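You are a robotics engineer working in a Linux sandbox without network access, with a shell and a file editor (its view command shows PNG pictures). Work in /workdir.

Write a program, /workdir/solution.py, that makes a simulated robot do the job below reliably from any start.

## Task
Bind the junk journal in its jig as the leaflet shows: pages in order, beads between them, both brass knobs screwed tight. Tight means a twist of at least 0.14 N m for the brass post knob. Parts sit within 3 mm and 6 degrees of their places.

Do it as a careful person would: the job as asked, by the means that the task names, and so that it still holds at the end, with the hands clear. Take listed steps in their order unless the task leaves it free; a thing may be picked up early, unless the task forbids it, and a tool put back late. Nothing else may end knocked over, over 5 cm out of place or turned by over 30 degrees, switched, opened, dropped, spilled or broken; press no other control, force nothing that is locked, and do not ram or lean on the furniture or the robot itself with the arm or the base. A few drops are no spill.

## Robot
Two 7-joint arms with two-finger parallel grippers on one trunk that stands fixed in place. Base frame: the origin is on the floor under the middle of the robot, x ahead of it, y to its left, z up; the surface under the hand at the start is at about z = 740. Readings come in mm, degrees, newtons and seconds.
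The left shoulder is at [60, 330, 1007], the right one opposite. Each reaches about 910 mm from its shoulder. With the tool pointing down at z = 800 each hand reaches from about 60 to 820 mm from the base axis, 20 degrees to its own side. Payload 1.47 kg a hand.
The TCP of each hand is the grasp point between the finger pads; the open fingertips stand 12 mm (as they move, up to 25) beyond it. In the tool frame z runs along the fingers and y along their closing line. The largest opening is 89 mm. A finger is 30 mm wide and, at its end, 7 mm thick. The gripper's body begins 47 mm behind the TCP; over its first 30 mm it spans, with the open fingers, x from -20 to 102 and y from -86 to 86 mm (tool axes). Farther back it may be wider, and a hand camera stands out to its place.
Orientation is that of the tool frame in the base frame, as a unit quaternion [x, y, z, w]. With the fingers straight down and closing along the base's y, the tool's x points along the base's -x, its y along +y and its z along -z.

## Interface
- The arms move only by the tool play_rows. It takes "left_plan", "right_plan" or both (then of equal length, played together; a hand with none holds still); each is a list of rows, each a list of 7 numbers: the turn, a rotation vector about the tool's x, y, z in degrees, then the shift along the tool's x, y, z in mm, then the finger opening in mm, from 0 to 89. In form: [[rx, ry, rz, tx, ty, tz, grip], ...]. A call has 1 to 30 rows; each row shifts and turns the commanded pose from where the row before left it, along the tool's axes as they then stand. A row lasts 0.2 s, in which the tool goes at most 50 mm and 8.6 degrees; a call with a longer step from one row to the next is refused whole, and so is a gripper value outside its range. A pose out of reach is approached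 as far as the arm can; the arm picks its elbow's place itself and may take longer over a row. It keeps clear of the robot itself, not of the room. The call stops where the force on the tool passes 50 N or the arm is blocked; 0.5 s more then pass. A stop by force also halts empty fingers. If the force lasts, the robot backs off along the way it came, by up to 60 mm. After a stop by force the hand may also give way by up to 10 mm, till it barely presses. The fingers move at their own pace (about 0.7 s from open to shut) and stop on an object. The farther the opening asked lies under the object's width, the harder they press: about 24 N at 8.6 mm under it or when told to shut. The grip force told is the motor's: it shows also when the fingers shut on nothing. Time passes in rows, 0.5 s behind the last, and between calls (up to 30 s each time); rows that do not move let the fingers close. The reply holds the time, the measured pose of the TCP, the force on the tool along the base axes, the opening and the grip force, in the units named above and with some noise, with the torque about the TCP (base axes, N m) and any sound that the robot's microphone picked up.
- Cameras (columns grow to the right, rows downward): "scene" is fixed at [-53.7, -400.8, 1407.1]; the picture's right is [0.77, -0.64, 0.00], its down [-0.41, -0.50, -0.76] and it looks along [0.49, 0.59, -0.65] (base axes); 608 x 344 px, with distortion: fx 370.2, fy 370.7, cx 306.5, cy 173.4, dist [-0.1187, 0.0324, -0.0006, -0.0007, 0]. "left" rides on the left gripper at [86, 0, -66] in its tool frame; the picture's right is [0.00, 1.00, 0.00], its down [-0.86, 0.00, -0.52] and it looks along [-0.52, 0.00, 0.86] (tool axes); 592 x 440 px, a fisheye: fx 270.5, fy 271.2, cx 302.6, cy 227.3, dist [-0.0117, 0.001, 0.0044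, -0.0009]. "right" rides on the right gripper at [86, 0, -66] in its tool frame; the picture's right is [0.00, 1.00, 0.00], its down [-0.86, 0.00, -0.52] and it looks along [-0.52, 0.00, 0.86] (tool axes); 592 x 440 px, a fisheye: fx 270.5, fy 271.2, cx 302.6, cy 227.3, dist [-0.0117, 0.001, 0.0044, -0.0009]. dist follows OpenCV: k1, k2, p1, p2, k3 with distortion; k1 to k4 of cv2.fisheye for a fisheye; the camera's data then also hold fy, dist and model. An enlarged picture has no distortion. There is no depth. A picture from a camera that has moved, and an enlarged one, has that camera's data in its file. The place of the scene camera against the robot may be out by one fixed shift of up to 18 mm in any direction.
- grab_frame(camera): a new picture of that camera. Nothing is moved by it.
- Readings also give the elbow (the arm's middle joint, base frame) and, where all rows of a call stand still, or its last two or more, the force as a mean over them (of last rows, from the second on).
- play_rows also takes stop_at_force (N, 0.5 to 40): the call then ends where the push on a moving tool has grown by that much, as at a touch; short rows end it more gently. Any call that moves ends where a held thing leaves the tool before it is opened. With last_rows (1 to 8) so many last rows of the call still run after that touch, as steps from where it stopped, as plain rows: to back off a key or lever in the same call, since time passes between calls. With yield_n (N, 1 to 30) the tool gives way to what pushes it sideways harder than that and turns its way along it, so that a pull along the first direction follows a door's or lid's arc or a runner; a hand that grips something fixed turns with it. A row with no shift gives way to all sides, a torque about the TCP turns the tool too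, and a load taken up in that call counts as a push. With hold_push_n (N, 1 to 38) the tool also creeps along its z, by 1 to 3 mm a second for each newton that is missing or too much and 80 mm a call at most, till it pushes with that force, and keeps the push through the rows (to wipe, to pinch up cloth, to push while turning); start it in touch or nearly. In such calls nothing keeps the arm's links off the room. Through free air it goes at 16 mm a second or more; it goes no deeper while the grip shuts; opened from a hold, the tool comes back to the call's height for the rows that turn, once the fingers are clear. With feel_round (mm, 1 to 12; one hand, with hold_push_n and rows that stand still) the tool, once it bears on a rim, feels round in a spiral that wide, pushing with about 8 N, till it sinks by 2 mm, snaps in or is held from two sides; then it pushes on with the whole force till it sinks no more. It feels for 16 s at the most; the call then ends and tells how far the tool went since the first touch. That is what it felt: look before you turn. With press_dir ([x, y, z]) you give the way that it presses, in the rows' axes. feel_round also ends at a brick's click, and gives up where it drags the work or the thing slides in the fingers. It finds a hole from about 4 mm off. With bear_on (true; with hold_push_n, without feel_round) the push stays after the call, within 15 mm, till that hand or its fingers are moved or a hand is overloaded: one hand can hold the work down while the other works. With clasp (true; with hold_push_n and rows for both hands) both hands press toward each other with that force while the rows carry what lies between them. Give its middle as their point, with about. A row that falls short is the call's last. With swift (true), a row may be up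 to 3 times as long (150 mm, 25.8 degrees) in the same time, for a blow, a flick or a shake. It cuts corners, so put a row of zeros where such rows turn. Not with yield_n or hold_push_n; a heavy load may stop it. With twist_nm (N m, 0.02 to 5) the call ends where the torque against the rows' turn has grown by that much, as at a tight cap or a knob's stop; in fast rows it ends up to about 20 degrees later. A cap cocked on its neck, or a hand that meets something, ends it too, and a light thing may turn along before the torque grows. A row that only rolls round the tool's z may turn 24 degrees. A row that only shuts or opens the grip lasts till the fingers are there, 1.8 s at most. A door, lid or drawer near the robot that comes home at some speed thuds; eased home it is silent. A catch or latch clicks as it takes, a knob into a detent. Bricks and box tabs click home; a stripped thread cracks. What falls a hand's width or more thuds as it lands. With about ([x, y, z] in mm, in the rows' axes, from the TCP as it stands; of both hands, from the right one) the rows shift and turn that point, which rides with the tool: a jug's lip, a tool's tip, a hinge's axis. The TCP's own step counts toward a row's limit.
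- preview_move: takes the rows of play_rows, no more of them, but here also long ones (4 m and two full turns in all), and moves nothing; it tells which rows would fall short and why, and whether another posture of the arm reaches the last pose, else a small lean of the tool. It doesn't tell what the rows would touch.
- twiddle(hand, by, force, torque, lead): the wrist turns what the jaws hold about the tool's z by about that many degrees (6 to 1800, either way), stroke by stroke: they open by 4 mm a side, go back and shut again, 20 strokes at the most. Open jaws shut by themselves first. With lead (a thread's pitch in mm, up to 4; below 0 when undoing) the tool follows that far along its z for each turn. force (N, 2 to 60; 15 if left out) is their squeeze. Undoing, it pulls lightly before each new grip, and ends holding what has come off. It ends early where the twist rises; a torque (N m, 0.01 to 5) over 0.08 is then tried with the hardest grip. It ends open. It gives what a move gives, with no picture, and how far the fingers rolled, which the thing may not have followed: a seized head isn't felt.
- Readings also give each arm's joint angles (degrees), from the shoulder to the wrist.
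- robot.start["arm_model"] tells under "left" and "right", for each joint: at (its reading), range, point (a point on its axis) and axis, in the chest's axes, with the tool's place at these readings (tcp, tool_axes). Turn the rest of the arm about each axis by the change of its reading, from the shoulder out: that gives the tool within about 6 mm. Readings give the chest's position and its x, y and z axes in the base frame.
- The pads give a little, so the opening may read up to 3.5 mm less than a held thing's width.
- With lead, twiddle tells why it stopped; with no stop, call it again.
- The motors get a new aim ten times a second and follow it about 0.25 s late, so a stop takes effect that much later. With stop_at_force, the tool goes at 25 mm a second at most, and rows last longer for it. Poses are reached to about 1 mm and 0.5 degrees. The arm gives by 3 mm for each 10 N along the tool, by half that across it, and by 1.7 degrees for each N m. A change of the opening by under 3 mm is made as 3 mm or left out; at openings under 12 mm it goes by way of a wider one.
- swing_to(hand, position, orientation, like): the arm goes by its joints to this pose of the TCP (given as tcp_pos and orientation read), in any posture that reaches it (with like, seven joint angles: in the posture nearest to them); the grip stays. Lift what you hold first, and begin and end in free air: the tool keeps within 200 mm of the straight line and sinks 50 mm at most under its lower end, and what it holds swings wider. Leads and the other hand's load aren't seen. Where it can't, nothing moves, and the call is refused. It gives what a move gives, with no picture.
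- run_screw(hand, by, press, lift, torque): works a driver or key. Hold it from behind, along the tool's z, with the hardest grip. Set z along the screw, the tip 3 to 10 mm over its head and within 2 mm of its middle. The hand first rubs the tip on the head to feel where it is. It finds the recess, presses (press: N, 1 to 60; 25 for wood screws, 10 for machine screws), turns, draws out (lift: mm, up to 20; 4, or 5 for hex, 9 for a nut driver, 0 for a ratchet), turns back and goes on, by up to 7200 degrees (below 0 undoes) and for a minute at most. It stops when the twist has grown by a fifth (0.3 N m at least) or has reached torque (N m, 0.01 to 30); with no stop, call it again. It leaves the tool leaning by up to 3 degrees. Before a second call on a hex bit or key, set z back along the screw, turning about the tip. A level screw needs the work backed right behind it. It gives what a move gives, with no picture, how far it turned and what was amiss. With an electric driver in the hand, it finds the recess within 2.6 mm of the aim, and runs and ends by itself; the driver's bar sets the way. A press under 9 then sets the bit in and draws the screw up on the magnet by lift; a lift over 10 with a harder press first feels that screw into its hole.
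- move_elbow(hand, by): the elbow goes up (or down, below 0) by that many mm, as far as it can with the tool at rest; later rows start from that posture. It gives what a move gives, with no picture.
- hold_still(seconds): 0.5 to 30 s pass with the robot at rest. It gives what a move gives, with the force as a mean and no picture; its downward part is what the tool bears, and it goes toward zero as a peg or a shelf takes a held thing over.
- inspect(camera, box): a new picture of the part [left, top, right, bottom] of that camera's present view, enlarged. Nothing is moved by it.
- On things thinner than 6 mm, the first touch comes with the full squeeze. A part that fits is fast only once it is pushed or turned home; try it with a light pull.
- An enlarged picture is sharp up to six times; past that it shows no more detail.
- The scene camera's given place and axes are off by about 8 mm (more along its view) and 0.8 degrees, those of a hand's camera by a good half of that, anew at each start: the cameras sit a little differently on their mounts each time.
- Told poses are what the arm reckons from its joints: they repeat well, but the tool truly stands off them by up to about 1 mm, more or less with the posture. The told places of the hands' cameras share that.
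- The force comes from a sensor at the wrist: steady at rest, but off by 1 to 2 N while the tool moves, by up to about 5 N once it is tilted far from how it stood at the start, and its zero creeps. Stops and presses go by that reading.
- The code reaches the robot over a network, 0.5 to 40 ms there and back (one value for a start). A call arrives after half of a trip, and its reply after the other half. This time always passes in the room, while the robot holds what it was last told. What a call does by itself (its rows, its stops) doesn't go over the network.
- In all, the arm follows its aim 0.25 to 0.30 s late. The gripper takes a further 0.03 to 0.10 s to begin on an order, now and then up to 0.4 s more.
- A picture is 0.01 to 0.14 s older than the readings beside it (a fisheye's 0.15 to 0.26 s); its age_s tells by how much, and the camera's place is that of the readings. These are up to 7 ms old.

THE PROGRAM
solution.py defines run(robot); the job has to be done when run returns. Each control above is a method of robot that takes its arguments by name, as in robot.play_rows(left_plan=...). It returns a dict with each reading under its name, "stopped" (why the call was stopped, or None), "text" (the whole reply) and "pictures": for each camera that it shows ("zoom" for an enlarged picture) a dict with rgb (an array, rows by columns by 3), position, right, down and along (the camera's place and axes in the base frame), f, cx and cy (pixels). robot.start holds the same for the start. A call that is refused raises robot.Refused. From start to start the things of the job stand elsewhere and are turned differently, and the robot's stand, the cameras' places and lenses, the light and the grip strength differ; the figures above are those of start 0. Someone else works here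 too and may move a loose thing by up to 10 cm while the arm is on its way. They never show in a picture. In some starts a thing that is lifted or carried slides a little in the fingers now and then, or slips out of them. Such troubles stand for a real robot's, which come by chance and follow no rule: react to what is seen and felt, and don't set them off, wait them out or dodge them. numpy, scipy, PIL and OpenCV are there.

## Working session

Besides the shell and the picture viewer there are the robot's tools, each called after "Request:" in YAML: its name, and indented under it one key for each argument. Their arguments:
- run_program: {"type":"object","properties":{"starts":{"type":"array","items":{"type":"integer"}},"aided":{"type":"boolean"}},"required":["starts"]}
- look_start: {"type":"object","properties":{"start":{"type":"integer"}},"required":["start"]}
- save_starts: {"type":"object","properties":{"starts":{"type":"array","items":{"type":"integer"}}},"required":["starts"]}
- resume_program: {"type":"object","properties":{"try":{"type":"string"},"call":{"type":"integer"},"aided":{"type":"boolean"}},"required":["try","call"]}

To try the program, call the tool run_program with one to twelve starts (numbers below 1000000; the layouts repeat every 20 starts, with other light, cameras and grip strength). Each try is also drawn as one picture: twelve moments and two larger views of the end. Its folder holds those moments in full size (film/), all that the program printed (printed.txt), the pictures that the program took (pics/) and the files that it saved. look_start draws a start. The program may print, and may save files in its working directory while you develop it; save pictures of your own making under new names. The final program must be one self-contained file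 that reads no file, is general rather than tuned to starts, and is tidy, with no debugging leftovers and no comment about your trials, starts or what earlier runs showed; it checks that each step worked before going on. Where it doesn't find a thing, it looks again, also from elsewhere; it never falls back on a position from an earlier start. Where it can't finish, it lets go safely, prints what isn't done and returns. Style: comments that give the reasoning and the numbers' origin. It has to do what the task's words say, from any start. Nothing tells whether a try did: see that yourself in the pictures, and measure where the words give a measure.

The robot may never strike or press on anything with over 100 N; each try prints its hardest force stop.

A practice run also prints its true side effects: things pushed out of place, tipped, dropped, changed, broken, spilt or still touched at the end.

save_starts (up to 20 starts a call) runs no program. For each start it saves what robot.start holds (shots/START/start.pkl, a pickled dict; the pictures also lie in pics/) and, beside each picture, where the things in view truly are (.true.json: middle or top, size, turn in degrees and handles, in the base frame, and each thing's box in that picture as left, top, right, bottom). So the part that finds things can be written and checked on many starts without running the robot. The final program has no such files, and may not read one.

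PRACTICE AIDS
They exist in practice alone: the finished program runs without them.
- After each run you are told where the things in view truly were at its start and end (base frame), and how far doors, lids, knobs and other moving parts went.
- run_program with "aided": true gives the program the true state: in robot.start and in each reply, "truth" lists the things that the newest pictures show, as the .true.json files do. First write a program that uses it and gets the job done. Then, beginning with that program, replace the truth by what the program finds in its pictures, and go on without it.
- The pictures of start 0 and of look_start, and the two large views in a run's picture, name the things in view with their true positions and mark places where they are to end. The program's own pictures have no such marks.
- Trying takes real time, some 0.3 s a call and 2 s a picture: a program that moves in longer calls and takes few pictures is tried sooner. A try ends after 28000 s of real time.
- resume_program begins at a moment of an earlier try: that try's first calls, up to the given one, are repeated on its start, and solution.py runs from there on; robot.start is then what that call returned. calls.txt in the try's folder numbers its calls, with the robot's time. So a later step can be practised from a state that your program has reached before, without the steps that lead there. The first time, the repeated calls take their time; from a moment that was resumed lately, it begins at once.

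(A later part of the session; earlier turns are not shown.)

Request:
run_program:
  starts: [0,1,2,4,5,7,9,10,12,13,17,19]
  aided: true

```text
start 0: the program ran to its end; ended at 1980 s after 1150 calls; force stops 0; side effects: none; picture: runs/052_start0/film.png
truly, at the start (base frame, mm): spacer bead middle [272.0, 62.0, 750.0], turned -90.0 degrees; spacer bead middle [275.0, 23.0, 750.0], turned 11.0 degrees; cream journal page middle [428.0, 418.0, 751.0], turned -90.0 degrees; spacer bead middle [271.0, -42.0, 750.0], turned -90.0 degrees; spacer bead middle [271.0, -94.0, 750.0], turned -90.0 degrees; pink journal page middle [301.0, 568.0, 751.0], turned -90.0 degrees; spacer bead middle [284.0, -161.0, 750.0], turned 76.0 degrees; spacer bead middle [324.0, 61.0, 750.0], turned -90.0 degrees; blue journal page middle [429.0, 568.0, 751.0], turned -90.0 degrees; spacer bead middle [340.0, 3.0, 750.0], turned 151.0 degrees; spacer bead middle [323.0, -43.0, 750.0], turned -90.0 degrees; brown journal page middle [300.0, 418.0, 751.0], turned -90.0 degrees; spacer bead middle [323.0, -95.0, 750.0], turned -90.0 degrees; spacer bead middle [322.0, -147.0, 750.0], turned -90.0 degrees; front cover middle [436.0, 6.0, 753.0], turned -90.0 degrees; brass post knob middle [406.0, -119.0, 752.0], turned 90.0 degrees
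truly, at the end (base frame, mm): cream journal page middle [425.0, 220.0, 772.0], turned -90.0 degrees; spacer bead middle [340.0, 140.0, 749.0], turned 177.0 degrees; pink journal page middle [425.0, 220.0, 783.0], turned -90.0 degrees; spacer bead middle [395.0, 272.0, 807.0], turned 134.0 degrees; blue journal page middle [426.0, 220.0, 794.0], turned -90.0 degrees; brown journal page middle [425.0, 220.0, 805.0], turned -90.0 degrees; front cover middle [437.0, 5.0, 753.0], turned -90.0 degrees; brass post knob middle [406.0, -119.0, 752.0], turned 90.0 degrees; brass post knob middle [466.0, -120.0, 752.0], turned 90.0 degrees; back cover middle [425.0, 220.0, 788.0], turned -90.0 degrees; binding jig middle [425.0, 220.0, 749.0], turned -90.0 degrees; journal page board middle [368.0, 493.0, 744.0], turned -90.0 degrees; green t-shirt middle [576.0, -362.0, 772.0], its own corners (two of the hem, then the upper outer ends) [[581.0, -441.0, 741.0], [572.0, -369.0, 741.0], [674.0, -312.0, 741.0], [499.0, -417.0, 741.0]], the middle of its top edge [598.0, -278.0, 745.0], 20% lying open
bead 1 under the cream page: the bead slipped out of the fingers
bead 2 under the cream page: the bead slipped out of the fingers
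the cream page: the cream page slipped out of the fingers
bead 1 under the pink page: the bead slipped out of the fingers
bead 2 under the pink page: the bead slipped out of the fingers
the pink page: the pink page slipped out of the fingers
bead 1 under the blue page: the bead slipped out of the fingers
the blue page: the blue page slipped out of the fingers
bead 1 under the brown page: the bead slipped out of the fingers
bead 2 under the brown page: the bead slipped out of the fingers
the brown page: the brown page slipped out of the fingers
bead 1 under the front cover: the bead slipped out of the fingers
solution.py:632: RuntimeWarning: overflow encountered in divide
  score = np.log(np.clip(np.array(edges) / 0.002, 1.0, 20.0)).mean(0) / math.log(20.0)
bead 2 under the front cover: the bead slipped out of the fingers
bead 2 under the front cover: the fingers met something beside the bead
bead 2 under the front cover: the fingers met something beside the bead
bead 2 under the front cover: the fingers met something beside the bead
bead 2 under the front cover: the bead is not in the fingers
bead 2 under the front cover: the fingers met something beside the bead
Not done: bead 2 under the front cover, and all that comes after it.

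start 1: the program ran to its end; ended at 2177 s after 1222 calls; force stops 0; side effects: none; picture: runs/052_start1/film.png
truly, at the start (base frame, mm): spacer bead middle [370.0, 60.0, 750.0], turned -90.0 degrees; spacer bead middle [370.0, 8.0, 750.0], turned -90.0 degrees; cream journal page middle [547.0, 449.0, 751.0], turned -85.0 degrees; spacer bead middle [370.0, -44.0, 750.0], turned -90.0 degrees; spacer bead middle [370.0, -96.0, 750.0], turned -90.0 degrees; pink journal page middle [406.0, 586.0, 751.0], turned -85.0 degrees; spacer bead middle [370.0, -148.0, 750.0], turned -90.0 degrees; spacer bead middle [422.0, 60.0, 750.0], turned -90.0 degrees; blue journal page middle [533.0, 598.0, 751.0], turned -85.0 degrees; spacer bead middle [422.0, 8.0, 750.0], turned -90.0 degrees; spacer bead middle [417.0, -27.0, 750.0], turned -54.0 degrees; brown journal page middle [420.0, 437.0, 751.0], turned -85.0 degrees; spacer bead middle [422.0, -96.0, 750.0], turned -90.0 degrees; spacer bead middle [422.0, -148.0, 750.0], turned -90.0 degrees; front cover middle [535.0, 5.0, 753.0], turned -90.0 degrees; brass post knob middle [505.0, -120.0, 752.0], turned 90.0 degrees
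truly, at the end (base frame, mm): cream journal page middle [526.0, 220.0, 772.0], turned -90.0 degrees; pink journal page middle [527.0, 220.0, 783.0], turned -90.0 degrees; blue journal page middle [526.0, 220.0, 794.0], turned -90.0 degrees; spacer bead middle [557.0, 272.0, 806.0], turned -121.0 degrees; brown journal page middle [527.0, 221.0, 805.0], turned -90.0 degrees; front cover middle [527.0, 220.0, 818.0], turned -90.0 degrees; brass post knob middle [496.0, 272.0, 826.0], turned -7.0 degrees; brass post knob middle [556.0, 272.0, 826.0], turned -180.0 degrees; back cover middle [526.0, 220.0, 788.0], turned -90.0 degrees; binding jig middle [525.0, 220.0, 749.0], turned -90.0 degrees; journal page board middle [480.0, 518.0, 744.0], turned -85.0 degrees
bead 1 under the cream page: the bead slipped out of the fingers
the cream page: the cream page slipped out of the fingers
the cream page: no loose cream page is to be seen
bead 1 under the pink page: the bead slipped out of the fingers
bead 2 under the pink page: the bead slipped out of the fingers
the pink page: the pink page slipped out of the fingers
bead 1 under the blue page: the bead slipped out of the fingers
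bead 2 under the blue page: the bead slipped out of the fingers
the blue page: the blue page slipped out of the fingers
bead 1 under the brown page: the bead slipped out of the fingers
the brown page: the brown page slipped out of the fingers
bead 1 under the front cover: the bead slipped out of the fingers
solution.py:632: RuntimeWarning: overflow encountered in divide
  score = np.log(np.clip(np.array(edges) / 0.002, 1.0, 20.0)).mean(0) / math.log(20.0)
the front cover: the front cover slipped out of the fingers
knob 1: the knob slipped out of the fingers
knob 2: the knob slipped out of the fingers
The journal is bound and both knobs are tight.

start 2: the program ran to its end; ended at 1985 s after 1180 calls; force stops 0; side effects: none; picture: runs/052_start2/film.png
truly, at the start (base frame, mm): spacer bead middle [270.0, 60.0, 750.0], turned -90.0 degrees; spacer bead middle [270.0, 8.0, 750.0], turned -90.0 degrees; cream journal page middle [418.0, 418.0, 751.0], turned -100.0 degrees; spacer bead middle [270.0, -44.0, 750.0], turned -90.0 degrees; spacer bead middle [253.0, -94.0, 750.0], turned 123.0 degrees; pink journal page middle [317.0, 587.0, 751.0], turned -100.0 degrees; spacer bead middle [270.0, -148.0, 750.0], turned -90.0 degrees; spacer bead middle [322.0, 60.0, 750.0], turned -90.0 degrees; blue journal page middle [443.0, 566.0, 751.0], turned -100.0 degrees; spacer bead middle [322.0, 8.0, 750.0], turned -90.0 degrees; spacer bead middle [322.0, -44.0, 750.0], turned -90.0 degrees; brown journal page middle [292.0, 439.0, 751.0], turned -100.0 degrees; spacer bead middle [322.0, -96.0, 750.0], turned -90.0 degrees; spacer bead middle [322.0, -148.0, 750.0], turned -90.0 degrees; front cover middle [435.0, 5.0, 753.0], turned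 -90.0 degrees; brass post knob middle [405.0, -120.0, 752.0], turned 90.0 degrees
truly, at the end (base frame, mm): cream journal page middle [426.0, 220.0, 772.0], turned -90.0 degrees; pink journal page middle [426.0, 220.0, 783.0], turned -90.0 degrees; spacer bead middle [397.0, 272.0, 806.0], turned -150.0 degrees; blue journal page middle [427.0, 220.0, 794.0], turned -90.0 degrees; brown journal page middle [426.0, 220.0, 805.0], turned -90.0 degrees; front cover middle [435.0, 4.0, 753.0], turned -90.0 degrees; brass post knob middle [405.0, -120.0, 752.0], turned 90.0 degrees; brass post knob middle [465.0, -120.0, 752.0], turned 90.0 degrees; back cover middle [426.0, 220.0, 788.0], turned -90.0 degrees; binding jig middle [425.0, 220.0, 749.0], turned -90.0 degrees; journal page board middle [372.0, 502.0, 744.0], turned -100.0 degrees; green t-shirt middle [576.0, -362.0, 772.0], its own corners (two of the hem, then the upper outer ends) [[580.0, -441.0, 741.0], [572.0, -369.0, 741.0], [674.0, -313.0, 741.0], [499.0, -417.0, 741.0]], the middle of its top edge [598.0, -278.0, 745.0], 20% lying open
bead 2 under the cream page: the bead slipped out of the fingers
the cream page: the cream page slipped out of the fingers
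bead 1 under the pink page: the bead slipped out of the fingers
bead 2 under the pink page: the bead slipped out of the fingers
the pink page: the pink page slipped out of the fingers
the pink page: the pink page slipped out of the fingers
bead 1 under the blue page: the bead slipped out of the fingers
the blue page: the blue page slipped out of the fingers
bead 1 under the brown page: the bead slipped out of the fingers
bead 2 under the brown page: the bead slipped out of the fingers
the brown page: the brown page slipped out of the fingers
the brown page: the brown page slipped out of the fingers
solution.py:632: RuntimeWarning: overflow encountered in divide
  score = np.log(np.clip(np.array(edges) / 0.002, 1.0, 20.0)).mean(0) / math.log(20.0)
bead 2 under the front cover: the bead is not in the fingers
bead 2 under the front cover: the fingers met something beside the bead
bead 2 under the front cover: the bead is not in the fingers
bead 2 under the front cover: the fingers met something beside the bead
bead 2 under the front cover: the bead is not in the fingers
bead 2 under the front cover: the bead is not in the fingers
Not done: bead 2 under the front cover, and all that comes after it.

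start 4: the program ran to its end; ended at 722 s after 387 calls; force stops 0; side effects: none; picture: runs/052_start4/film.png
truly, at the start (base frame, mm): spacer bead middle [370.0, -90.0, 750.0], turned -90.0 degrees; spacer bead middle [370.0, -142.0, 750.0], turned -90.0 degrees; cream journal page middle [532.0, 304.0, 751.0], turned -88.0 degrees; spacer bead middle [370.0, -194.0, 750.0], turned -90.0 degrees; spacer bead middle [388.0, -238.0, 750.0], turned -65.0 degrees; pink journal page middle [400.0, 450.0, 751.0], turned -88.0 degrees; spacer bead middle [370.0, -298.0, 750.0], turned -90.0 degrees; spacer bead middle [422.0, -90.0, 750.0], turned -90.0 degrees; blue journal page middle [528.0, 454.0, 751.0], turned -88.0 degrees; spacer bead middle [422.0, -142.0, 750.0], turned -90.0 degrees; spacer bead middle [422.0, -194.0, 750.0], turned -90.0 degrees; brown journal page middle [404.0, 300.0, 751.0], turned -88.0 degrees; spacer bead middle [422.0, -246.0, 750.0], turned -90.0 degrees; spacer bead middle [422.0, -298.0, 750.0], turned -90.0 degrees; front cover middle [535.0, -145.0, 753.0], turned -90.0 degrees; brass post knob middle [505.0, -270.0, 752.0], turned 90.0 degrees
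truly, at the end (base frame, mm): spacer bead middle [370.0, -90.0, 750.0], turned -90.0 degrees; spacer bead middle [370.0, -142.0, 750.0], turned -90.0 degrees; cream journal page middle [530.0, 240.0, 754.0], turned -80.0 degrees; spacer bead middle [370.0, -194.0, 750.0], turned -90.0 degrees; spacer bead middle [388.0, -238.0, 750.0], turned -65.0 degrees; pink journal page middle [400.0, 450.0, 751.0], turned -88.0 degrees; spacer bead middle [370.0, -298.0, 750.0], turned -90.0 degrees; spacer bead middle [422.0, -90.0, 750.0], turned -90.0 degrees; blue journal page middle [528.0, 454.0, 751.0], turned -88.0 degrees; spacer bead middle [555.0, 121.0, 762.0], turned -49.0 degrees; spacer bead middle [495.0, 122.0, 762.0], turned -92.0 degrees; brown journal page middle [405.0, 300.0, 751.0], turned -88.0 degrees; spacer bead middle [422.0, -246.0, 750.0], turned -90.0 degrees; spacer bead middle [422.0, -298.0, 750.0], turned -90.0 degrees; front cover middle [535.0, -145.0, 753.0], turned -90.0 degrees; brass post knob middle [505.0, -270.0, 752.0], turned 90.0 degrees
bead 2 under the cream page: the bead slipped out of the fingers
the cream page: the cream page slipped out of the fingers
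the cream page: the cream page no longer sits square in the fingers
the cream page: the cream page no longer sits square in the fingers
the cream page: the cream page no longer sits square in the fingers
the cream page: the cream page no longer sits square in the fingers
the cream page: the cream page no longer sits square in the fingers
Not done: the cream page, and all that comes after it.

start 5: the program ran to its end; ended at 1815 s after 1033 calls; force stops 0; side effects: none; picture: runs/052_start5/film.png
truly, at the start (base frame, mm): spacer bead middle [320.0, -90.0, 750.0], turned -90.0 degrees; spacer bead middle [336.0, -157.0, 750.0], turned -122.0 degrees; cream journal page middle [463.0, 281.0, 751.0], turned -88.0 degrees; spacer bead middle [320.0, -194.0, 750.0], turned -90.0 degrees; spacer bead middle [320.0, -246.0, 750.0], turned -90.0 degrees; pink journal page middle [331.0, 427.0, 751.0], turned -88.0 degrees; spacer bead middle [320.0, -298.0, 750.0], turned -90.0 degrees; spacer bead middle [385.0, -94.0, 750.0], turned -74.0 degrees; blue journal page middle [459.0, 431.0, 751.0], turned -88.0 degrees; spacer bead middle [372.0, -142.0, 750.0], turned -90.0 degrees; spacer bead middle [372.0, -194.0, 750.0], turned -90.0 degrees; brown journal page middle [336.0, 277.0, 751.0], turned -88.0 degrees; spacer bead middle [372.0, -246.0, 750.0], turned -90.0 degrees; spacer bead middle [368.0, -279.0, 750.0], turned -177.0 degrees; front cover middle [484.0, -179.0, 753.0], turned -179.0 degrees; brass post knob middle [474.0, -268.0, 752.0], turned -152.0 degrees
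truly, at the end (base frame, mm): cream journal page middle [475.0, 71.0, 772.0], turned -90.0 degrees; pink journal page middle [475.0, 70.0, 783.0], turned -90.0 degrees; spacer bead middle [506.0, 122.0, 806.0], turned -92.0 degrees; blue journal page middle [476.0, 70.0, 794.0], turned -90.0 degrees; brown journal page middle [476.0, 70.0, 805.0], turned -90.0 degrees; front cover middle [475.0, 70.0, 818.0], turned -90.0 degrees; brass post knob middle [505.0, 122.0, 826.0], turned 108.0 degrees; brass post knob middle [445.0, 122.0, 826.0], turned -1.0 degrees; journal page board middle [401.0, 354.0, 744.0], turned -88.0 degrees
the cream page: the cream page slipped out of the fingers
the cream page: the cream page is no longer where it was
bead 1 under the pink page: the bead slipped out of the fingers
the pink page: the pink page slipped out of the fingers
the blue page: the blue page slipped out of the fingers
bead 1 under the brown page: the bead slipped out of the fingers
bead 2 under the brown page: the bead slipped out of the fingers
the brown page: the brown page slipped out of the fingers
bead 1 under the front cover: the bead slipped out of the fingers
bead 2 under the front cover: the bead slipped out of the fingers
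the front cover: the front cover slipped out of the fingers
knob 1: the knob slipped out of the fingers
knob 2: the knob slipped out of the fingers
The journal is bound and both knobs are tight.

start 7: the program ran to its end; ended at 1616 s after 948 calls; force stops 0; side effects: none; picture: runs/052_start7/film.png
truly, at the start (base frame, mm): spacer bead middle [414.0, 47.0, 750.0], turned 43.0 degrees; spacer bead middle [420.0, 8.0, 750.0], turned -90.0 degrees; cream journal page middle [574.0, 435.0, 751.0], turned -90.0 degrees; spacer bead middle [420.0, -44.0, 750.0], turned -90.0 degrees; spacer bead middle [420.0, -96.0, 750.0], turned -90.0 degrees; pink journal page middle [445.0, 584.0, 751.0], turned -90.0 degrees; spacer bead middle [420.0, -148.0, 750.0], turned -90.0 degrees; spacer bead middle [472.0, 60.0, 750.0], turned -90.0 degrees; blue journal page middle [573.0, 585.0, 751.0], turned -90.0 degrees; spacer bead middle [477.0, -3.0, 750.0], turned 119.0 degrees; spacer bead middle [472.0, -44.0, 750.0], turned -90.0 degrees; brown journal page middle [446.0, 434.0, 751.0], turned -90.0 degrees; spacer bead middle [472.0, -96.0, 750.0], turned -90.0 degrees; spacer bead middle [472.0, -148.0, 750.0], turned -90.0 degrees; front cover middle [585.0, 5.0, 753.0], turned -90.0 degrees; brass post knob middle [555.0, -120.0, 752.0], turned 90.0 degrees
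truly, at the end (base frame, mm): cream journal page middle [575.0, 219.0, 772.0], turned -90.0 degrees; pink journal page middle [576.0, 219.0, 783.0], turned -90.0 degrees; blue journal page middle [576.0, 220.0, 794.0], turned -90.0 degrees; brown journal page middle [575.0, 219.0, 805.0], turned -90.0 degrees; spacer bead middle [606.0, 272.0, 806.0], turned 41.0 degrees; front cover middle [575.0, 220.0, 818.0], turned -90.0 degrees; brass post knob middle [545.0, 272.0, 826.0], turned 162.0 degrees; brass post knob middle [605.0, 272.0, 826.0], turned 24.0 degrees; back cover middle [575.0, 220.0, 788.0], turned -90.0 degrees; journal page board middle [514.0, 509.0, 744.0], turned -90.0 degrees
bead 1 under the cream page: the bead slipped out of the fingers
bead 2 under the cream page: the bead slipped out of the fingers
the cream page: the cream page slipped out of the fingers
bead 2 under the pink page: the bead slipped out of the fingers
the pink page: the pink page slipped out of the fingers
the blue page: the blue page slipped out of the fingers
bead 1 under the brown page: the bead slipped out of the fingers
the brown page: the brown page slipped out of the fingers
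bead 1 under the front cover: the bead slipped out of the fingers
bead 2 under the front cover: the bead slipped out of the fingers
the front cover: the front cover slipped out of the fingers
knob 1: the knob slipped out of the fingers
knob 2: the knob slipped out of the fingers
The journal is bound and both knobs are tight.

start 9: the program ran to its end; ended at 2270 s after 1267 calls; force stops 0; side effects: none; picture: runs/052_start9/film.png
truly, at the start (base frame, mm): spacer bead middle [370.0, -90.0, 750.0], turned -90.0 degrees; spacer bead middle [386.0, -149.0, 750.0], turned -163.0 degrees; cream journal page middle [545.0, 262.0, 751.0], turned -87.0 degrees; spacer bead middle [370.0, -194.0, 750.0], turned -90.0 degrees; spacer bead middle [370.0, -246.0, 750.0], turned -90.0 degrees; pink journal page middle [409.0, 405.0, 751.0], turned -87.0 degrees; spacer bead middle [370.0, -298.0, 750.0], turned -90.0 degrees; spacer bead middle [422.0, -90.0, 750.0], turned -90.0 degrees; blue journal page middle [537.0, 412.0, 751.0], turned -87.0 degrees; spacer bead middle [422.0, -142.0, 750.0], turned -90.0 degrees; spacer bead middle [422.0, -194.0, 750.0], turned -90.0 degrees; brown journal page middle [417.0, 255.0, 751.0], turned -87.0 degrees; spacer bead middle [422.0, -246.0, 750.0], turned -90.0 degrees; spacer bead middle [422.0, -298.0, 750.0], turned -90.0 degrees; front cover middle [535.0, -145.0, 753.0], turned -90.0 degrees; brass post knob middle [505.0, -270.0, 752.0], turned 90.0 degrees
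truly, at the end (base frame, mm): spacer bead middle [556.0, 121.0, 806.0], turned 147.0 degrees; cream journal page middle [525.0, 70.0, 772.0], turned -90.0 degrees; pink journal page middle [526.0, 70.0, 783.0], turned -90.0 degrees; blue journal page middle [526.0, 69.0, 794.0], turned -91.0 degrees; brown journal page middle [526.0, 69.0, 805.0], turned -90.0 degrees; front cover middle [526.0, 70.0, 818.0], turned -90.0 degrees; brass post knob middle [556.0, 122.0, 826.0], turned -63.0 degrees; brass post knob middle [496.0, 122.0, 826.0], turned 72.0 degrees; journal page board middle [481.0, 334.0, 744.0], turned -87.0 degrees
bead 2 under the cream page: the bead slipped out of the fingers
the cream page: the cream page slipped out of the fingers
bead 2 under the pink page: the bead slipped out of the fingers
the pink page: the pink page slipped out of the fingers
bead 1 under the blue page: the bead slipped out of the fingers
bead 2 under the blue page: the bead slipped out of the fingers
the blue page: the blue page slipped out of the fingers
bead 1 under the brown page: the bead slipped out of the fingers
the brown page: the brown page slipped out of the fingers
bead 1 under the front cover: the bead slipped out of the fingers
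bead 2 under the front cover: the bead slipped out of the fingers
solution.py:632: RuntimeWarning: overflow encountered in divide
  score = np.log(np.clip(np.array(edges) / 0.002, 1.0, 20.0)).mean(0) / math.log(20.0)
bead 2 under the front cover: the hand met something on its way to the bead
bead 2 under the front cover: the hand met something on its way to the bead
bead 2 under the front cover: the hand met something on its way to the bead
the front cover: the front cover slipped out of the fingers
knob 1: the knob slipped out of the fingers
The journal is bound and both knobs are tight.

start 10: the program ran to its end; ended at 836 s after 474 calls; force stops 0; side effects: none; picture: runs/052_start10/film.png
truly, at the start (base frame, mm): spacer bead middle [320.0, 10.0, 750.0], turned -90.0 degrees; spacer bead middle [320.0, -42.0, 750.0], turned -90.0 degrees; cream journal page middle [487.0, 358.0, 751.0], turned -91.0 degrees; spacer bead middle [320.0, -94.0, 750.0], turned -90.0 degrees; spacer bead middle [320.0, -146.0, 750.0], turned -90.0 degrees; pink journal page middle [363.0, 511.0, 751.0], turned -91.0 degrees; spacer bead middle [320.0, -198.0, 750.0], turned -90.0 degrees; spacer bead middle [372.0, 10.0, 750.0], turned -90.0 degrees; blue journal page middle [491.0, 508.0, 751.0], turned -91.0 degrees; spacer bead middle [372.0, -42.0, 750.0], turned -90.0 degrees; spacer bead middle [372.0, -94.0, 750.0], turned -90.0 degrees; brown journal page middle [359.0, 361.0, 751.0], turned -91.0 degrees; spacer bead middle [372.0, -146.0, 750.0], turned -90.0 degrees; spacer bead middle [372.0, -198.0, 750.0], turned -90.0 degrees; front cover middle [485.0, -65.0, 753.0], turned -73.0 degrees; brass post knob middle [455.0, -170.0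, 752.0], turned 90.0 degrees
truly, at the end (base frame, mm): spacer bead middle [320.0, 10.0, 750.0], turned -90.0 degrees; spacer bead middle [320.0, -42.0, 750.0], turned -90.0 degrees; cream journal page middle [476.0, 247.0, 799.0], turned -91.0 degrees; spacer bead middle [320.0, -94.0, 750.0], turned -90.0 degrees; spacer bead middle [320.0, -146.0, 750.0], turned -90.0 degrees; pink journal page middle [363.0, 511.0, 751.0], turned -91.0 degrees; spacer bead middle [320.0, -198.0, 750.0], turned -90.0 degrees; spacer bead middle [505.0, 222.0, 762.0], turned -102.0 degrees; blue journal page middle [491.0, 508.0, 751.0], turned -91.0 degrees; spacer bead middle [445.0, 222.0, 762.0], turned -92.0 degrees; spacer bead middle [372.0, -94.0, 750.0], turned -90.0 degrees; brown journal page middle [359.0, 361.0, 751.0], turned -91.0 degrees; spacer bead middle [398.0, -87.0, 750.0], turned -54.0 degrees; spacer bead middle [372.0, -198.0, 750.0], turned -90.0 degrees; front cover middle [485.0, -65.0, 753.0], turned -73.0 degrees; brass post knob middle [455.0, -170.0, 752.0], turned 90.0 degrees
bead 1 under the cream page: the bead slipped out of the fingers
bead 2 under the cream page: the bead slipped out of the fingers
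bead 2 under the cream page: the bead slipped out of the fingers
the cream page: the cream page slipped out of the fingers
the cream page: no loose cream page is to be seen
the cream page: no loose cream page is to be seen
the cream page: no loose cream page is to be seen
the cream page: no loose cream page is to be seen
the cream page: no loose cream page is to be seen
Not done: the cream page, and all that comes after it.

start 12: the program ran to its end; ended at 1909 s after 1119 calls; force stops 0; side effects: none; picture: runs/052_start12/film.png
truly, at the start (base frame, mm): spacer bead middle [254.0, 57.0, 750.0], turned -88.0 degrees; spacer bead middle [240.0, -1.0, 750.0], turned 28.0 degrees; cream journal page middle [435.0, 433.0, 751.0], turned -92.0 degrees; spacer bead middle [258.0, -47.0, 750.0], turned -88.0 degrees; spacer bead middle [260.0, -99.0, 750.0], turned -88.0 degrees; pink journal page middle [311.0, 586.0, 751.0], turned -92.0 degrees; spacer bead middle [262.0, -136.0, 750.0], turned 110.0 degrees; spacer bead middle [306.0, 59.0, 750.0], turned -88.0 degrees; blue journal page middle [439.0, 583.0, 751.0], turned -92.0 degrees; spacer bead middle [308.0, 7.0, 750.0], turned -88.0 degrees; spacer bead middle [310.0, -45.0, 750.0], turned -88.0 degrees; brown journal page middle [307.0, 436.0, 751.0], turned -92.0 degrees; spacer bead middle [312.0, -97.0, 750.0], turned -88.0 degrees; spacer bead middle [314.0, -149.0, 750.0], turned -88.0 degrees; front cover middle [421.0, 9.0, 753.0], turned -88.0 degrees; brass post knob middle [396.0, -117.0, 752.0], turned 92.0 degrees
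truly, at the end (base frame, mm): spacer bead middle [345.0, 132.0, 749.0], turned 99.0 degrees; cream journal page middle [426.0, 220.0, 772.0], turned -90.0 degrees; pink journal page middle [425.0, 221.0, 783.0], turned -90.0 degrees; blue journal page middle [426.0, 220.0, 794.0], turned -90.0 degrees; brown journal page middle [426.0, 220.0, 805.0], turned -90.0 degrees; spacer bead middle [396.0, 271.0, 806.0], turned -111.0 degrees; front cover middle [421.0, 9.0, 753.0], turned -88.0 degrees; brass post knob middle [396.0, -117.0, 752.0], turned 92.0 degrees; brass post knob middle [461.0, -125.0, 752.0], turned 176.0 degrees; back cover middle [425.0, 220.0, 788.0], turned -90.0 degrees; binding jig middle [425.0, 220.0, 749.0], turned -90.0 degrees; journal page board middle [377.0, 509.0, 744.0], turned -92.0 degrees; green t-shirt middle [576.0, -362.0, 772.0], its own corners (two of the hem, then the upper outer ends) [[581.0, -441.0, 741.0], [572.0, -369.0, 741.0], [674.0, -312.0, 741.0], [499.0, -417.0, 741.0]], the middle of its top edge [598.0, -278.0, 745.0], 20% lying open
the cream page: the cream page slipped out of the fingers
the pink page: the pink page slipped out of the fingers
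bead 1 under the blue page: the bead slipped out of the fingers
bead 2 under the blue page: the bead slipped out of the fingers
the blue page: the blue page slipped out of the fingers
bead 1 under the brown page: the bead slipped out of the fingers
bead 2 under the brown page: the bead slipped out of the fingers
the brown page: the brown page slipped out of the fingers
bead 1 under the front cover: the bead slipped out of the fingers
solution.py:632: RuntimeWarning: overflow encountered in divide
  score = np.log(np.clip(np.array(edges) / 0.002, 1.0, 20.0)).mean(0) / math.log(20.0)
bead 2 under the front cover: the fingers met something beside the bead
bead 2 under the front cover: the fingers met something beside the bead
bead 2 under the front cover: the bead is not in the fingers
bead 2 under the front cover: the fingers met something beside the bead
bead 2 under the front cover: the fingers met something beside the bead
bead 2 under the front cover: the fingers met something beside the bead
Not done: bead 2 under the front cover, and all that comes after it.

start 13: the program ran to its end; ended at 2068 s after 1255 calls; force stops 0; side effects: none; picture: runs/052_start13/film.png
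truly, at the start (base frame, mm): spacer bead middle [270.0, 10.0, 750.0], turned -90.0 degrees; spacer bead middle [252.0, -31.0, 750.0], turned 110.0 degrees; cream journal page middle [422.0, 383.0, 751.0], turned -94.0 degrees; spacer bead middle [270.0, -94.0, 750.0], turned -90.0 degrees; spacer bead middle [270.0, -146.0, 750.0], turned -90.0 degrees; pink journal page middle [306.0, 542.0, 751.0], turned -94.0 degrees; spacer bead middle [270.0, -198.0, 750.0], turned -90.0 degrees; spacer bead middle [322.0, 10.0, 750.0], turned -90.0 degrees; blue journal page middle [433.0, 533.0, 751.0], turned -94.0 degrees; spacer bead middle [322.0, -42.0, 750.0], turned -90.0 degrees; spacer bead middle [322.0, -94.0, 750.0], turned -90.0 degrees; brown journal page middle [295.0, 392.0, 751.0], turned -94.0 degrees; spacer bead middle [322.0, -146.0, 750.0], turned -90.0 degrees; spacer bead middle [322.0, -198.0, 750.0], turned -90.0 degrees; front cover middle [435.0, -45.0, 753.0], turned -90.0 degrees; brass post knob middle [405.0, -170.0, 752.0], turned 90.0 degrees
truly, at the end (base frame, mm): spacer bead middle [311.0, 58.0, 749.0], turned -2.0 degrees; cream journal page middle [426.0, 171.0, 772.0], turned -90.0 degrees; pink journal page middle [426.0, 171.0, 783.0], turned -90.0 degrees; spacer bead middle [396.0, 223.0, 806.0], turned -138.0 degrees; blue journal page middle [426.0, 171.0, 794.0], turned -90.0 degrees; brown journal page middle [426.0, 171.0, 805.0], turned -90.0 degrees; front cover middle [435.0, -45.0, 753.0], turned -90.0 degrees; brass post knob middle [405.0, -170.0, 752.0], turned 90.0 degrees; brass post knob middle [465.0, -170.0, 752.0], turned 90.0 degrees; journal page board middle [368.0, 462.0, 744.0], turned -94.0 degrees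; back cover middle [426.0, 171.0, 788.0], turned -90.0 degrees; binding jig middle [425.0, 170.0, 749.0], turned -90.0 degrees; green t-shirt middle [576.0, -412.0, 772.0], its own corners (two of the hem, then the upper outer ends) [[581.0, -491.0, 741.0], [572.0, -419.0, 741.0], [674.0, -362.0, 741.0], [499.0, -467.0, 741.0]], the middle of its top edge [598.0, -328.0, 745.0], 20% lying open
bead 1 under the cream page: the bead is no longer where it was
bead 1 under the cream page: the bead slipped out of the fingers
bead 2 under the cream page: the bead slipped out of the fingers
the cream page: the cream page slipped out of the fingers
bead 1 under the pink page: the bead slipped out of the fingers
bead 2 under the pink page: the bead slipped out of the fingers
the pink page: the pink page slipped out of the fingers
bead 1 under the blue page: the bead slipped out of the fingers
the blue page: the blue page slipped out of the fingers
bead 1 under the brown page: the bead slipped out of the fingers
bead 1 under the brown page: the bead slipped out of the fingers
bead 2 under the brown page: the bead slipped out of the fingers
the brown page: the brown page slipped out of the fingers
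solution.py:632: RuntimeWarning: overflow encountered in divide
  score = np.log(np.clip(np.array(edges) / 0.002, 1.0, 20.0)).mean(0) / math.log(20.0)
bead 2 under the front cover: the bead is not in the fingers
bead 2 under the front cover: the bead is not in the fingers
bead 2 under the front cover: the bead is not in the fingers
bead 2 under the front cover: the bead is not in the fingers
bead 2 under the front cover: the fingers met something beside the bead
bead 2 under the front cover: the bead is not in the fingers
Not done: bead 2 under the front cover, and all that comes after it.

start 17: the program ran to its end; ended at 1682 s after 990 calls; force stops 0; side effects: none; picture: runs/052_start17/film.png
truly, at the start (base frame, mm): spacer bead middle [270.0, 110.0, 750.0], turned -90.0 degrees; spacer bead middle [270.0, 58.0, 750.0], turned -90.0 degrees; cream journal page middle [415.0, 494.0, 751.0], turned -97.0 degrees; spacer bead middle [270.0, 6.0, 750.0], turned -90.0 degrees; spacer bead middle [285.0, -41.0, 750.0], turned 49.0 degrees; pink journal page middle [305.0, 658.0, 751.0], turned -97.0 degrees; spacer bead middle [270.0, -98.0, 750.0], turned -90.0 degrees; spacer bead middle [322.0, 110.0, 750.0], turned -90.0 degrees; blue journal page middle [432.0, 643.0, 751.0], turned -97.0 degrees; spacer bead middle [317.0, 47.0, 750.0], turned 96.0 degrees; spacer bead middle [322.0, 6.0, 750.0], turned -90.0 degrees; brown journal page middle [288.0, 509.0, 751.0], turned -97.0 degrees; spacer bead middle [322.0, -46.0, 750.0], turned -90.0 degrees; spacer bead middle [333.0, -84.0, 750.0], turned 87.0 degrees; front cover middle [435.0, 55.0, 753.0], turned -90.0 degrees; brass post knob middle [405.0, -70.0, 752.0], turned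 90.0 degrees
truly, at the end (base frame, mm): cream journal page middle [425.0, 271.0, 772.0], turned -90.0 degrees; pink journal page middle [425.0, 271.0, 783.0], turned -90.0 degrees; spacer bead middle [456.0, 323.0, 806.0], turned -94.0 degrees; blue journal page middle [426.0, 270.0, 794.0], turned -90.0 degrees; brown journal page middle [425.0, 271.0, 805.0], turned -90.0 degrees; front cover middle [426.0, 271.0, 818.0], turned -90.0 degrees; brass post knob middle [455.0, 322.0, 826.0], turned -2.0 degrees; brass post knob middle [395.0, 322.0, 826.0], turned -18.0 degrees; back cover middle [425.0, 270.0, 788.0], turned -90.0 degrees; binding jig middle [425.0, 270.0, 749.0], turned -90.0 degrees; green t-shirt middle [576.0, -312.0, 772.0], its own corners (two of the hem, then the upper outer ends) [[581.0, -391.0, 741.0], [572.0, -319.0, 741.0], [674.0, -262.0, 741.0], [499.0, -367.0, 741.0]], the middle of its top edge [598.0, -228.0, 745.0], 20% lying open; journal page board middle [364.0, 576.0, 744.0], turned -97.0 degrees
bead 1 under the cream page: the bead is no longer where it was
bead 1 under the cream page: the bead slipped out of the fingers
the cream page: the cream page slipped out of the fingers
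bead 2 under the pink page: the bead slipped out of the fingers
the pink page: the pink page slipped out of the fingers
bead 1 under the blue page: the bead slipped out of the fingers
the blue page: the blue page slipped out of the fingers
bead 1 under the brown page: the bead slipped out of the fingers
bead 2 under the brown page: the bead slipped out of the fingers
the brown page: the brown page slipped out of the fingers
bead 1 under the front cover: the bead slipped out of the fingers
bead 2 under the front cover: the bead slipped out of the fingers
the front cover: the front cover slipped out of the fingers
knob 1: the knob slipped out of the fingers
knob 2: the knob slipped out of the fingers
The journal is bound and both knobs are tight.

start 19: the program ran to its end; ended at 1825 s after 1087 calls; force stops 0; side effects: none; picture: runs/052_start19/film.png
truly, at the start (base frame, mm): spacer bead middle [252.0, 64.0, 750.0], turned -144.0 degrees; spacer bead middle [270.0, 8.0, 750.0], turned -90.0 degrees; cream journal page middle [418.0, 444.0, 751.0], turned -89.0 degrees; spacer bead middle [270.0, -44.0, 750.0], turned -90.0 degrees; spacer bead middle [270.0, -96.0, 750.0], turned -90.0 degrees; pink journal page middle [288.0, 592.0, 751.0], turned -89.0 degrees; spacer bead middle [261.0, -157.0, 750.0], turned -53.0 degrees; spacer bead middle [322.0, 60.0, 750.0], turned -90.0 degrees; blue journal page middle [416.0, 594.0, 751.0], turned -89.0 degrees; spacer bead middle [322.0, 8.0, 750.0], turned -90.0 degrees; spacer bead middle [322.0, -44.0, 750.0], turned -90.0 degrees; brown journal page middle [290.0, 442.0, 751.0], turned -89.0 degrees; spacer bead middle [306.0, -102.0, 750.0], turned 33.0 degrees; spacer bead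 middle [322.0, -148.0, 750.0], turned -90.0 degrees; front cover middle [435.0, 5.0, 753.0], turned -90.0 degrees; brass post knob middle [405.0, -120.0, 752.0], turned 90.0 degrees
truly, at the end (base frame, mm): cream journal page middle [426.0, 221.0, 772.0], turned -90.0 degrees; pink journal page middle [426.0, 221.0, 783.0], turned -90.0 degrees; spacer bead middle [261.0, -157.0, 750.0], turned -53.0 degrees; blue journal page middle [426.0, 222.0, 794.0], turned -90.0 degrees; spacer bead middle [363.0, 109.0, 749.0], turned 53.0 degrees; spacer bead middle [457.0, 273.0, 795.0], turned 41.0 degrees; brown journal page middle [333.0, 372.0, 755.0], turned -90.0 degrees; spacer bead middle [396.0, 273.0, 795.0], turned -91.0 degrees; front cover middle [435.0, 5.0, 753.0], turned -90.0 degrees; brass post knob middle [405.0, -120.0, 752.0], turned 90.0 degrees; brass post knob middle [465.0, -120.0, 752.0], turned 90.0 degrees; back cover middle [426.0, 221.0, 788.0], turned -90.0 degrees; binding jig middle [425.0, 221.0, 749.0], turned -90.0 degrees; journal page board middle [357.0, 518.0, 744.0], turned -89.0 degrees; green t-shirt middle [576.0, -362.0, 772.0], its own corners (two of the hem, then the upper outer ends) [[581.0, -441.0, 741.0], [572.0, -369.0, 741.0], [674.0, -312.0, 741.0], [499.0, -417.0, 741.0]], the middle of its top edge [598.0, -278.0, 745.0], 20% lying open
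bead 1 under the cream page: the bead slipped out of the fingers
bead 2 under the cream page: the fingers met something beside the bead
bead 2 under the cream page: the fingers met something beside the bead
bead 2 under the cream page: the bead slipped out of the fingers
the cream page: the cream page slipped out of the fingers
bead 1 under the pink page: the bead slipped out of the fingers
bead 2 under the pink page: the bead slipped out of the fingers
the pink page: the pink page slipped out of the fingers
bead 1 under the blue page: the bead is no longer where it was
bead 2 under the blue page: the bead slipped out of the fingers
the blue page: the blue page slipped out of the fingers
bead 1 under the brown page: the bead slipped out of the fingers
bead 2 under the brown page: the bead slipped out of the fingers
the brown page: the brown page slipped out of the fingers
the brown page: the brown page no longer sits square in the fingers
the brown page: the brown page no longer sits square in the fingers
the brown page: the brown page no longer sits square in the fingers
the brown page: the brown page no longer sits square in the fingers
the brown page: the brown page no longer sits square in the fingers
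Not done: the brown page, and all that comes after it.
```

```bash
cd /workdir/runs; for s in 0 2 12 13 9; do echo "== $s"; grep -E "askew|grasp|grip bead|MISS" 052_start$s/log.txt | awk '/askew/{f=1} f' | cut -c1-150 | grep -v -E "askew.*\] 0\.[0-3]" | head -22; done
```

```text
== 0
#848   askew [306.06 195.69 752.  ] 0.52 [306.42 194.99 748.26] 87.29
#848   grasp 89.04 0.01
#854 grip bead [306.35 190.5  748.05] [-0.42 -0.09  0.74] 17.60 16.70
#856 MISS bead 2 under the front cover the bead slipped out of the fingers
#905   askew [339.32 139.64 752.  ] 0.64 [339.73 139.72 748.98] 86.40
#905   grasp 87.34 0.34
#909 MISS bead 2 under the front cover the fingers met something beside the bead
#961   askew [427.32   8.64 752.  ] 0.59 [416.04  13.92 737.87] 61.77
#961   grasp 87.54 0.89
#965 MISS bead 2 under the front cover the fingers met something beside the bead
#1017   askew [427.32   9.64 752.  ] 0.55 [415.12  16.03 742.39] 61.69
#1017   grasp 87.42 0.92
#1021 MISS bead 2 under the front cover the fingers met something beside the bead
#1083   askew [430.32  23.64 752.  ] 0.63 [430.27  33.46 755.85] 69.84
#1083   grasp -88.19 0.55
#1089 grip bead [430.14  37.68 757.4 ] [-0.07  0.14  0.75] 10.00 0.00
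#1089 MISS bead 2 under the front cover the bead is not in the fingers
#1143   askew [338.32 139.64 752.  ] 0.63 [339.9  139.89 749.37] 86.85
#1143   grasp 88.81 0.38
#1147 MISS bead 2 under the front cover the fingers met something beside the bead
== 2
#857   askew [419.11   5.05 752.  ] 0.61 [408.57  -3.22 762.09] 59.95
#857   grasp 92.77 0.66
#865 grip bead [408.76  -7.11 764.35] [ 0.23 -0.18  0.61] 9.70 0.00
#865 MISS bead 2 under the front cover the bead is not in the fingers
#916   askew [420.11   4.05 752.  ] 0.53 [404.79  -9.64 753.23] 59.03
#916   grasp 91.77 0.87
#920 MISS bead 2 under the front cover the fingers met something beside the bead
#966   askew [421.11   5.05 752.  ] 0.49 [413.99   0.74 758.52] 43.33
#966   grasp -140.34 0.45
#972 grip bead [416.36   2.71 761.8 ] [-0.29  0.26  0.28] 9.10 0.10
#972 MISS bead 2 under the front cover the bead is not in the fingers
#1023   askew [420.11   5.05 752.  ] 0.42 [413.2    0.74 759.2 ] 42.10
#1031   askew [236.11  84.05 752.  ] 0.43 [229.38  84.44 753.11] 76.25
#1045   askew [399.11  26.05 752.  ] 0.72 [415.65   9.57 732.52] 60.01
#1045   grasp 88.42 0.80
#1049 MISS bead 2 under the front cover the fingers met something beside the bead
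#1101   askew [420.11   6.05 752.  ] 0.42 [413.79   1.02 759.57] 44.41
#1108   askew [236.11  84.05 752.  ] 0.49 [229.46  84.39 753.2 ] 75.96
#1108   grasp 179.20 0.13
#1115 grip bead [233.82  84.33 754.29] [0.34 0.01 0.5 ] 10.40 0.10
#1115 MISS bead 2 under the front cover the bead is not in the fingers
#1166   askew [420.11   5.05 752.  ] 0.60 [426.56   1.87 770.57] 58.48
== 12
#789   askew [345.17 129.14 752.  ] 0.79 [344.77 131.93 748.47] 88.90
#789   grasp -172.71 0.16
#794 MISS bead 2 under the front cover the fingers met something beside the bead
#849   askew [344.17 128.14 752.  ] 0.73 [344.73 131.95 748.15] 87.30
#849   grasp -173.43 0.15
#854 MISS bead 2 under the front cover the fingers met something beside the bead
#908   askew [345.17 129.14 752.  ] 0.44 [345.38 132.58 749.26] 77.70
#926   askew [417.17  -6.86 752.  ] 0.50 [400.11   3.68 758.08] 44.42
#926   grasp -140.64 0.44
#932 grip bead [402.54   5.68 761.3 ] [-0.01  0.22  0.62] 9.90 0.00
#932 MISS bead 2 under the front cover the bead is not in the fingers
#984   askew [345.17 128.14 752.  ] 0.80 [344.65 132.27 747.74] 88.39
#984   grasp 7.50 0.13
#988 MISS bead 2 under the front cover the fingers met something beside the bead
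#1046   askew [345.17 130.14 752.  ] 0.67 [344.69 131.92 747.88] 89.54
#1046   grasp -171.25 0.16
#1051 MISS bead 2 under the front cover the fingers met something beside the bead
#1111   askew [344.17 130.14 752.  ] 0.81 [344.55 132.01 748.08] 88.29
#1111   grasp -172.52 0.15
#1115 MISS bead 2 under the front cover the fingers met something beside the bead
== 13
#907   askew [423.19 -46.62 752.  ] 0.47 [413.81 -49.43 758.13] 40.58
#907   grasp -136.39 0.41
#913 grip bead [415.93 -47.41 761.55] [-0.01  0.03  0.37] 9.90 0.00
#913 MISS bead 2 under the front cover the bead is not in the fingers
#974   askew [424.19 -46.62 752.  ] 0.56 [409.14 -53.27 762.01] 58.48
#974   grasp 93.09 0.65
#980 grip bead [409.35 -57.1  764.37] [ 0.16 -0.53  0.69] 9.90 0.10
#980 MISS bead 2 under the front cover the bead is not in the fingers
#1042   askew [425.19 -46.62 752.  ] 0.43 [414.22 -49.57 757.71] 42.20
#1048   askew [238.19  32.38 752.  ] 0.51 [230.73  34.84 752.45] 73.66
#1048   grasp 179.94 0.76
#1055 grip bead [235.05  34.84 753.71] [0.87 0.36 0.65] 9.90 0.00
#1055 MISS bead 2 under the front cover the bead is not in the fingers
#1113   askew [424.19 -46.62 752.  ] 0.51 [413.98 -49.39 758.22] 41.95
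#1113   grasp -139.57 0.42
#1119 grip bead [416.27 -47.44 761.56] [ 0.42 -0.01  0.58] 9.90 0.10
#1119 MISS bead 2 under the front cover the bead is not in the fingers
#1177   askew [424.19 -47.62 752.  ] 0.50 [443.69 -68.92 736.16] 61.79
#1177   grasp 93.61 0.81
#1181 MISS bead 2 under the front cover the fingers met something beside the bead
#1239   askew [424.19 -46.62 752.  ] 0.43 [413.77 -49.35 758.35] 41.14
#1245   askew [237.19  33.38 752.  ] 0.52 [230.46  34.77 752.82] 73.93
== 9
#928   askew [526.09  78.93 752.  ] 0.46 [520.98  85.68 758.92] 61.10
#928   grasp 90.97 0.29
#930 MISS bead 2 under the front cover the hand met something on its way to the bead
#991   askew [526.09  78.93 752.  ] 0.46 [521.84  85.54 759.22] 61.06
#991   grasp 90.92 0.26
#993 MISS bead 2 under the front cover the hand met something on its way to the bead
#1042   askew [503.09 124.93 752.  ] 0.46 [501.12 126.61 763.97] 60.70
#1048   askew [526.09  77.93 752.  ] 0.46 [520.43  86.6  760.27] 61.44
#1048   grasp 91.04 0.46
#1050 MISS bead 2 under the front cover the hand met something on its way to the bead
#1077   grasp 20.00 0.36
#1087 grip bead [514.21  79.02 810.95] [-0.31 -0.12  0.55] 18.90 22.10
#1108   grasp -89.82 0.00
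#1121 MISS the front cover the front cover slipped out of the fingers
#1139   grasp -93.19 0.00
#1150   grasp -93.27 0.00
#1178   grasp -30.00 0.13
#1189 MISS knob 1 the knob slipped out of the fingers
#1196   grasp 80.00 0.04
#1220   grasp 90.00 0.05
#1243   grasp 80.00 0.03
```

```bash
cd /workdir/runs; for s in 4 19; do echo "== $s"; n=$(grep -n "DROPPED .* page" 052_start$s/log.txt | tail -1 | cut -d: -f1); sed -n "$n,+32p" 052_start$s/log.txt | cut -c1-150 | grep -v tint; done; echo == 10; n=$(grep -n "DROPPED .* page" 052_start10/log.txt | tail -1 | cut -d: -f1); sed -n "$n,+40p" 052_start10/log.txt | cut -c1-150 | grep -E "lean|measure|DROP|grasp"; grep -o '"cream[^]]*\][^]]*\]' 052_start10/truth.txt | tail -1
```

```text
== 4
#142 DROPPED cream page 9 22 [529.59 220.26 836.93]
#142 AGAIN the cream page slipped out of the fingers
#142 MISS the cream page the cream page slipped out of the fingers
#147   measure cream page [-0.52  3.26  0.97  0.77  0.95 -0.15] [0.86 0.21 0.38 0.12]
#152   measure cream page [-0.67 -0.62 -1.82  0.86  1.76 -0.33] [0.67 0.12 1.   0.03]
#155   measure cream page [-0.67 -0.31 -1.57  1.2  -1.64 -0.38] [0.58 0.12 0.7  0.06]
#157   guess cream page 0.82 [525.59 292.36 748.  ] -0.00
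#159   measure cream page [-0.14  0.51 -0.25 -2.18  0.06  2.52] [1.   0.99 1.   1.  ]
#159   grasp -87.48 0.00
#163   posts [-0.07 -0.03  0.    0.    0.    0.05] [0.97 1.   0.91 0.29]
#166   guess cream page 0.83 [526.74 291.96 748.  ] -0.00
#168   measure cream page [-1.41  0.84 -0.16 -2.33  0.05  2.5 ] [1. 1. 1. 1.]
#168   grasp -87.50 0.00
#173   measure cream page [-0.22 -0.12  0.02  0.29  0.01  0.01] [1.   0.99 1.   1.  ]
#177 grip cream page [525.11 292.68 747.86] [ 0.54 -0.36 -2.56] 24.00 27.80
#180   measure cream page [ 3.78 -0.2  -1.09 -1.27  0.55 -2.32] [0.21 0.21 0.38 0.41]
#180 AGAIN the cream page no longer sits square in the fingers
#183   measure cream page [ 3.29 -0.42  0.91  1.34  1.36 -2.13] [0.14 0.22 0.31 0.72]
#183 AGAIN the cream page no longer sits square in the fingers
#186   measure cream page [ 3.97 -0.7  -0.91 -0.81  0.21 -2.28] [0.19 0.19 0.42 0.66]
#186 AGAIN the cream page no longer sits square in the fingers
#186 MISS the cream page the cream page no longer sits square in the fingers
#195   measure cream page [-0.95  3.24  1.97  1.85 -0.02 -0.42] [0.82 0.11 0.29 0.12]
#200   measure cream page [-0.64 -0.23 -1.61  1.03  1.87 -0.4 ] [0.67 0.1  1.   0.  ]
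#204   measure cream page [ 0.   -0.09 -2.01  1.2  -2.03 -0.02] [0.65 0.17 0.3  0.06]
#206   guess cream page 0.85 [523.02 291.09 748.  ] 6.00
#208   measure cream page [ 1.63  1.06 -0.08 -2.38  0.05 -2.22] [1. 1. 1. 1.]
#208   grasp -86.22 0.00
#212   posts [0.07 0.17 0.   0.   0.   0.08] [0.94 1.   0.94 0.46]
== 19
#802 DROPPED brown page 10 23 [345.7  352.74 837.83]
#802 AGAIN the brown page slipped out of the fingers
#802 MISS the brown page the brown page slipped out of the fingers
#807   measure brown page [ 1.62  0.65 -1.78  0.38 -2.58  0.07] [0.83 0.28 0.24 0.22]
#811   measure brown page [-0.27  0.89 -1.59  4.2  -0.45 -0.76] [0.3  0.53 0.65 0.22]
#814   measure brown page [ 0.28  1.98 -3.85  1.66 -2.17  1.  ] [0.61 0.26 0.36 1.  ]
#817   guess brown page 0.90 [332.7  424.74 748.  ] -0.00
#819   measure brown page [-2.82  0.67  3.05  0.03  0.06  0.49] [0.97 1.   1.   1.  ]
#819   grasp -89.51 0.00
#824   posts [0.1  0.25 0.   0.   0.   0.01] [0.88 0.92 0.66 1.  ]
#827   guess brown page 0.89 [325.95 423.74 748.  ] 6.00
#829   measure brown page [ 4.04  1.61  2.72  0.11  0.08 -5.6 ] [1. 1. 1. 1.]
#829   grasp -89.60 0.00
#833   measure brown page [ 0.48 -0.08  0.2  -0.06 -0.15  0.1 ] [1. 1. 1. 1.]
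#837 grip brown page [330.47 425.27 750.92] [ 0.24 -0.35 -2.97] 23.90 22.00
#841   measure brown page [ 6.97 -0.09 -2.92  0.36  0.81 -4.5 ] [0.22 0.44 0.12 0.69]
#841 AGAIN the brown page no longer sits square in the fingers
#846   measure brown page [ 6.28  0.66 -4.03 -0.89 -0.24 -3.96] [0.25 0.35 0.19 0.53]
#846 AGAIN the brown page no longer sits square in the fingers
#851   measure brown page [ 6.29  0.26 -3.31 -0.05  0.13 -4.03] [0.22 0.4  0.19 0.66]
#851 AGAIN the brown page no longer sits square in the fingers
#851 MISS the brown page the brown page no longer sits square in the fingers
#862   measure brown page [ 1.76  1.6  -2.    0.34 -0.76  0.17] [0.76 0.19 0.12 0.31]
#867   measure brown page [-0.83  1.08 -1.72  3.61  1.28 -0.34] [0.48 0.42 0.39 0.47]
#871   measure brown page [ 1.8  -1.44  5.15  4.34 -2.84 -0.75] [0.59 0.43 0.74 0.12]
#874   guess brown page 0.90 [332.93 427.27 748.  ] -0.00
#876   measure brown page [-1.98 -1.41  2.83 -0.1  -0.08  0.94] [1. 1. 1. 1.]
#876   grasp -89.06 0.00
#881   posts [-0.01  0.02  0.    0.    0.    0.03] [0.84 1.   0.88 1.  ]
== 10
#215 DROPPED cream page 12 18 [475.81 189.31 838.  ]
#220   measure cream page [ 0.11  3.08  1.47  2.07 -0.1   0.  ] [0.59 0.29 0.21 0.34]
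#224   measure cream page [-0.43 -0.03 -1.3   2.02  2.24  0.17] [0.56 0.18 1.   0.22]
#227   measure cream page [-0.78  1.26 -4.96 -1.23  1.66  1.73] [0.35 0.21 0.76 0.91]
#249   leaning 0.39218092 [464.44 229.06 784.18] 6.90
#251   leaning 0.5927105 [482.   269.86 729.58] 59.71
#253   leaning 0.42525584 [467.23 200.24 777.71] 12.99
#255   leaning 0.5633768 [387.9  399.71 648.48] 65.11
#257   leaning 0.39262134 [274.14 -32.1  888.07] 49.87
#259   leaning 0.49250615 [479.64 460.73 693.08] 87.93
#261   leaning 0.44330883 [363.9  561.02 742.  ] 21.28
#263   leaning 0.35618132 [454.25 -97.85 819.16] 52.13
#266   leaning 0.41648257 [ 287.44 -367.93  747.91] 55.66
#272   measure cream page [-0.28  0.19 -2.25  1.06  1.42  0.18] [0.42 0.31 1.   0.22]
#275   measure cream page [-1.17 -1.57 -0.12 -1.12 -0.63  0.36] [0.59 0.25 0.61 0.72]
#278   measure cream page [ 0.28  0.47 -1.56 -0.7  -0.36 -0.1 ] [0.47 0.18 0.24 0.62]
#299   leaning 0.39605528 [464.26 228.19 784.98] 7.08
#301   leaning 0.5969501 [482.96 270.37 728.11] 59.63
#303   leaning 0.42182702 [468.87 199.62 775.33] 14.57
#305   leaning 0.56475496 [385.46 398.41 652.17] 65.28
"cream journal page", [476.0, 247.0, 799.0], -91.0, 57]
```

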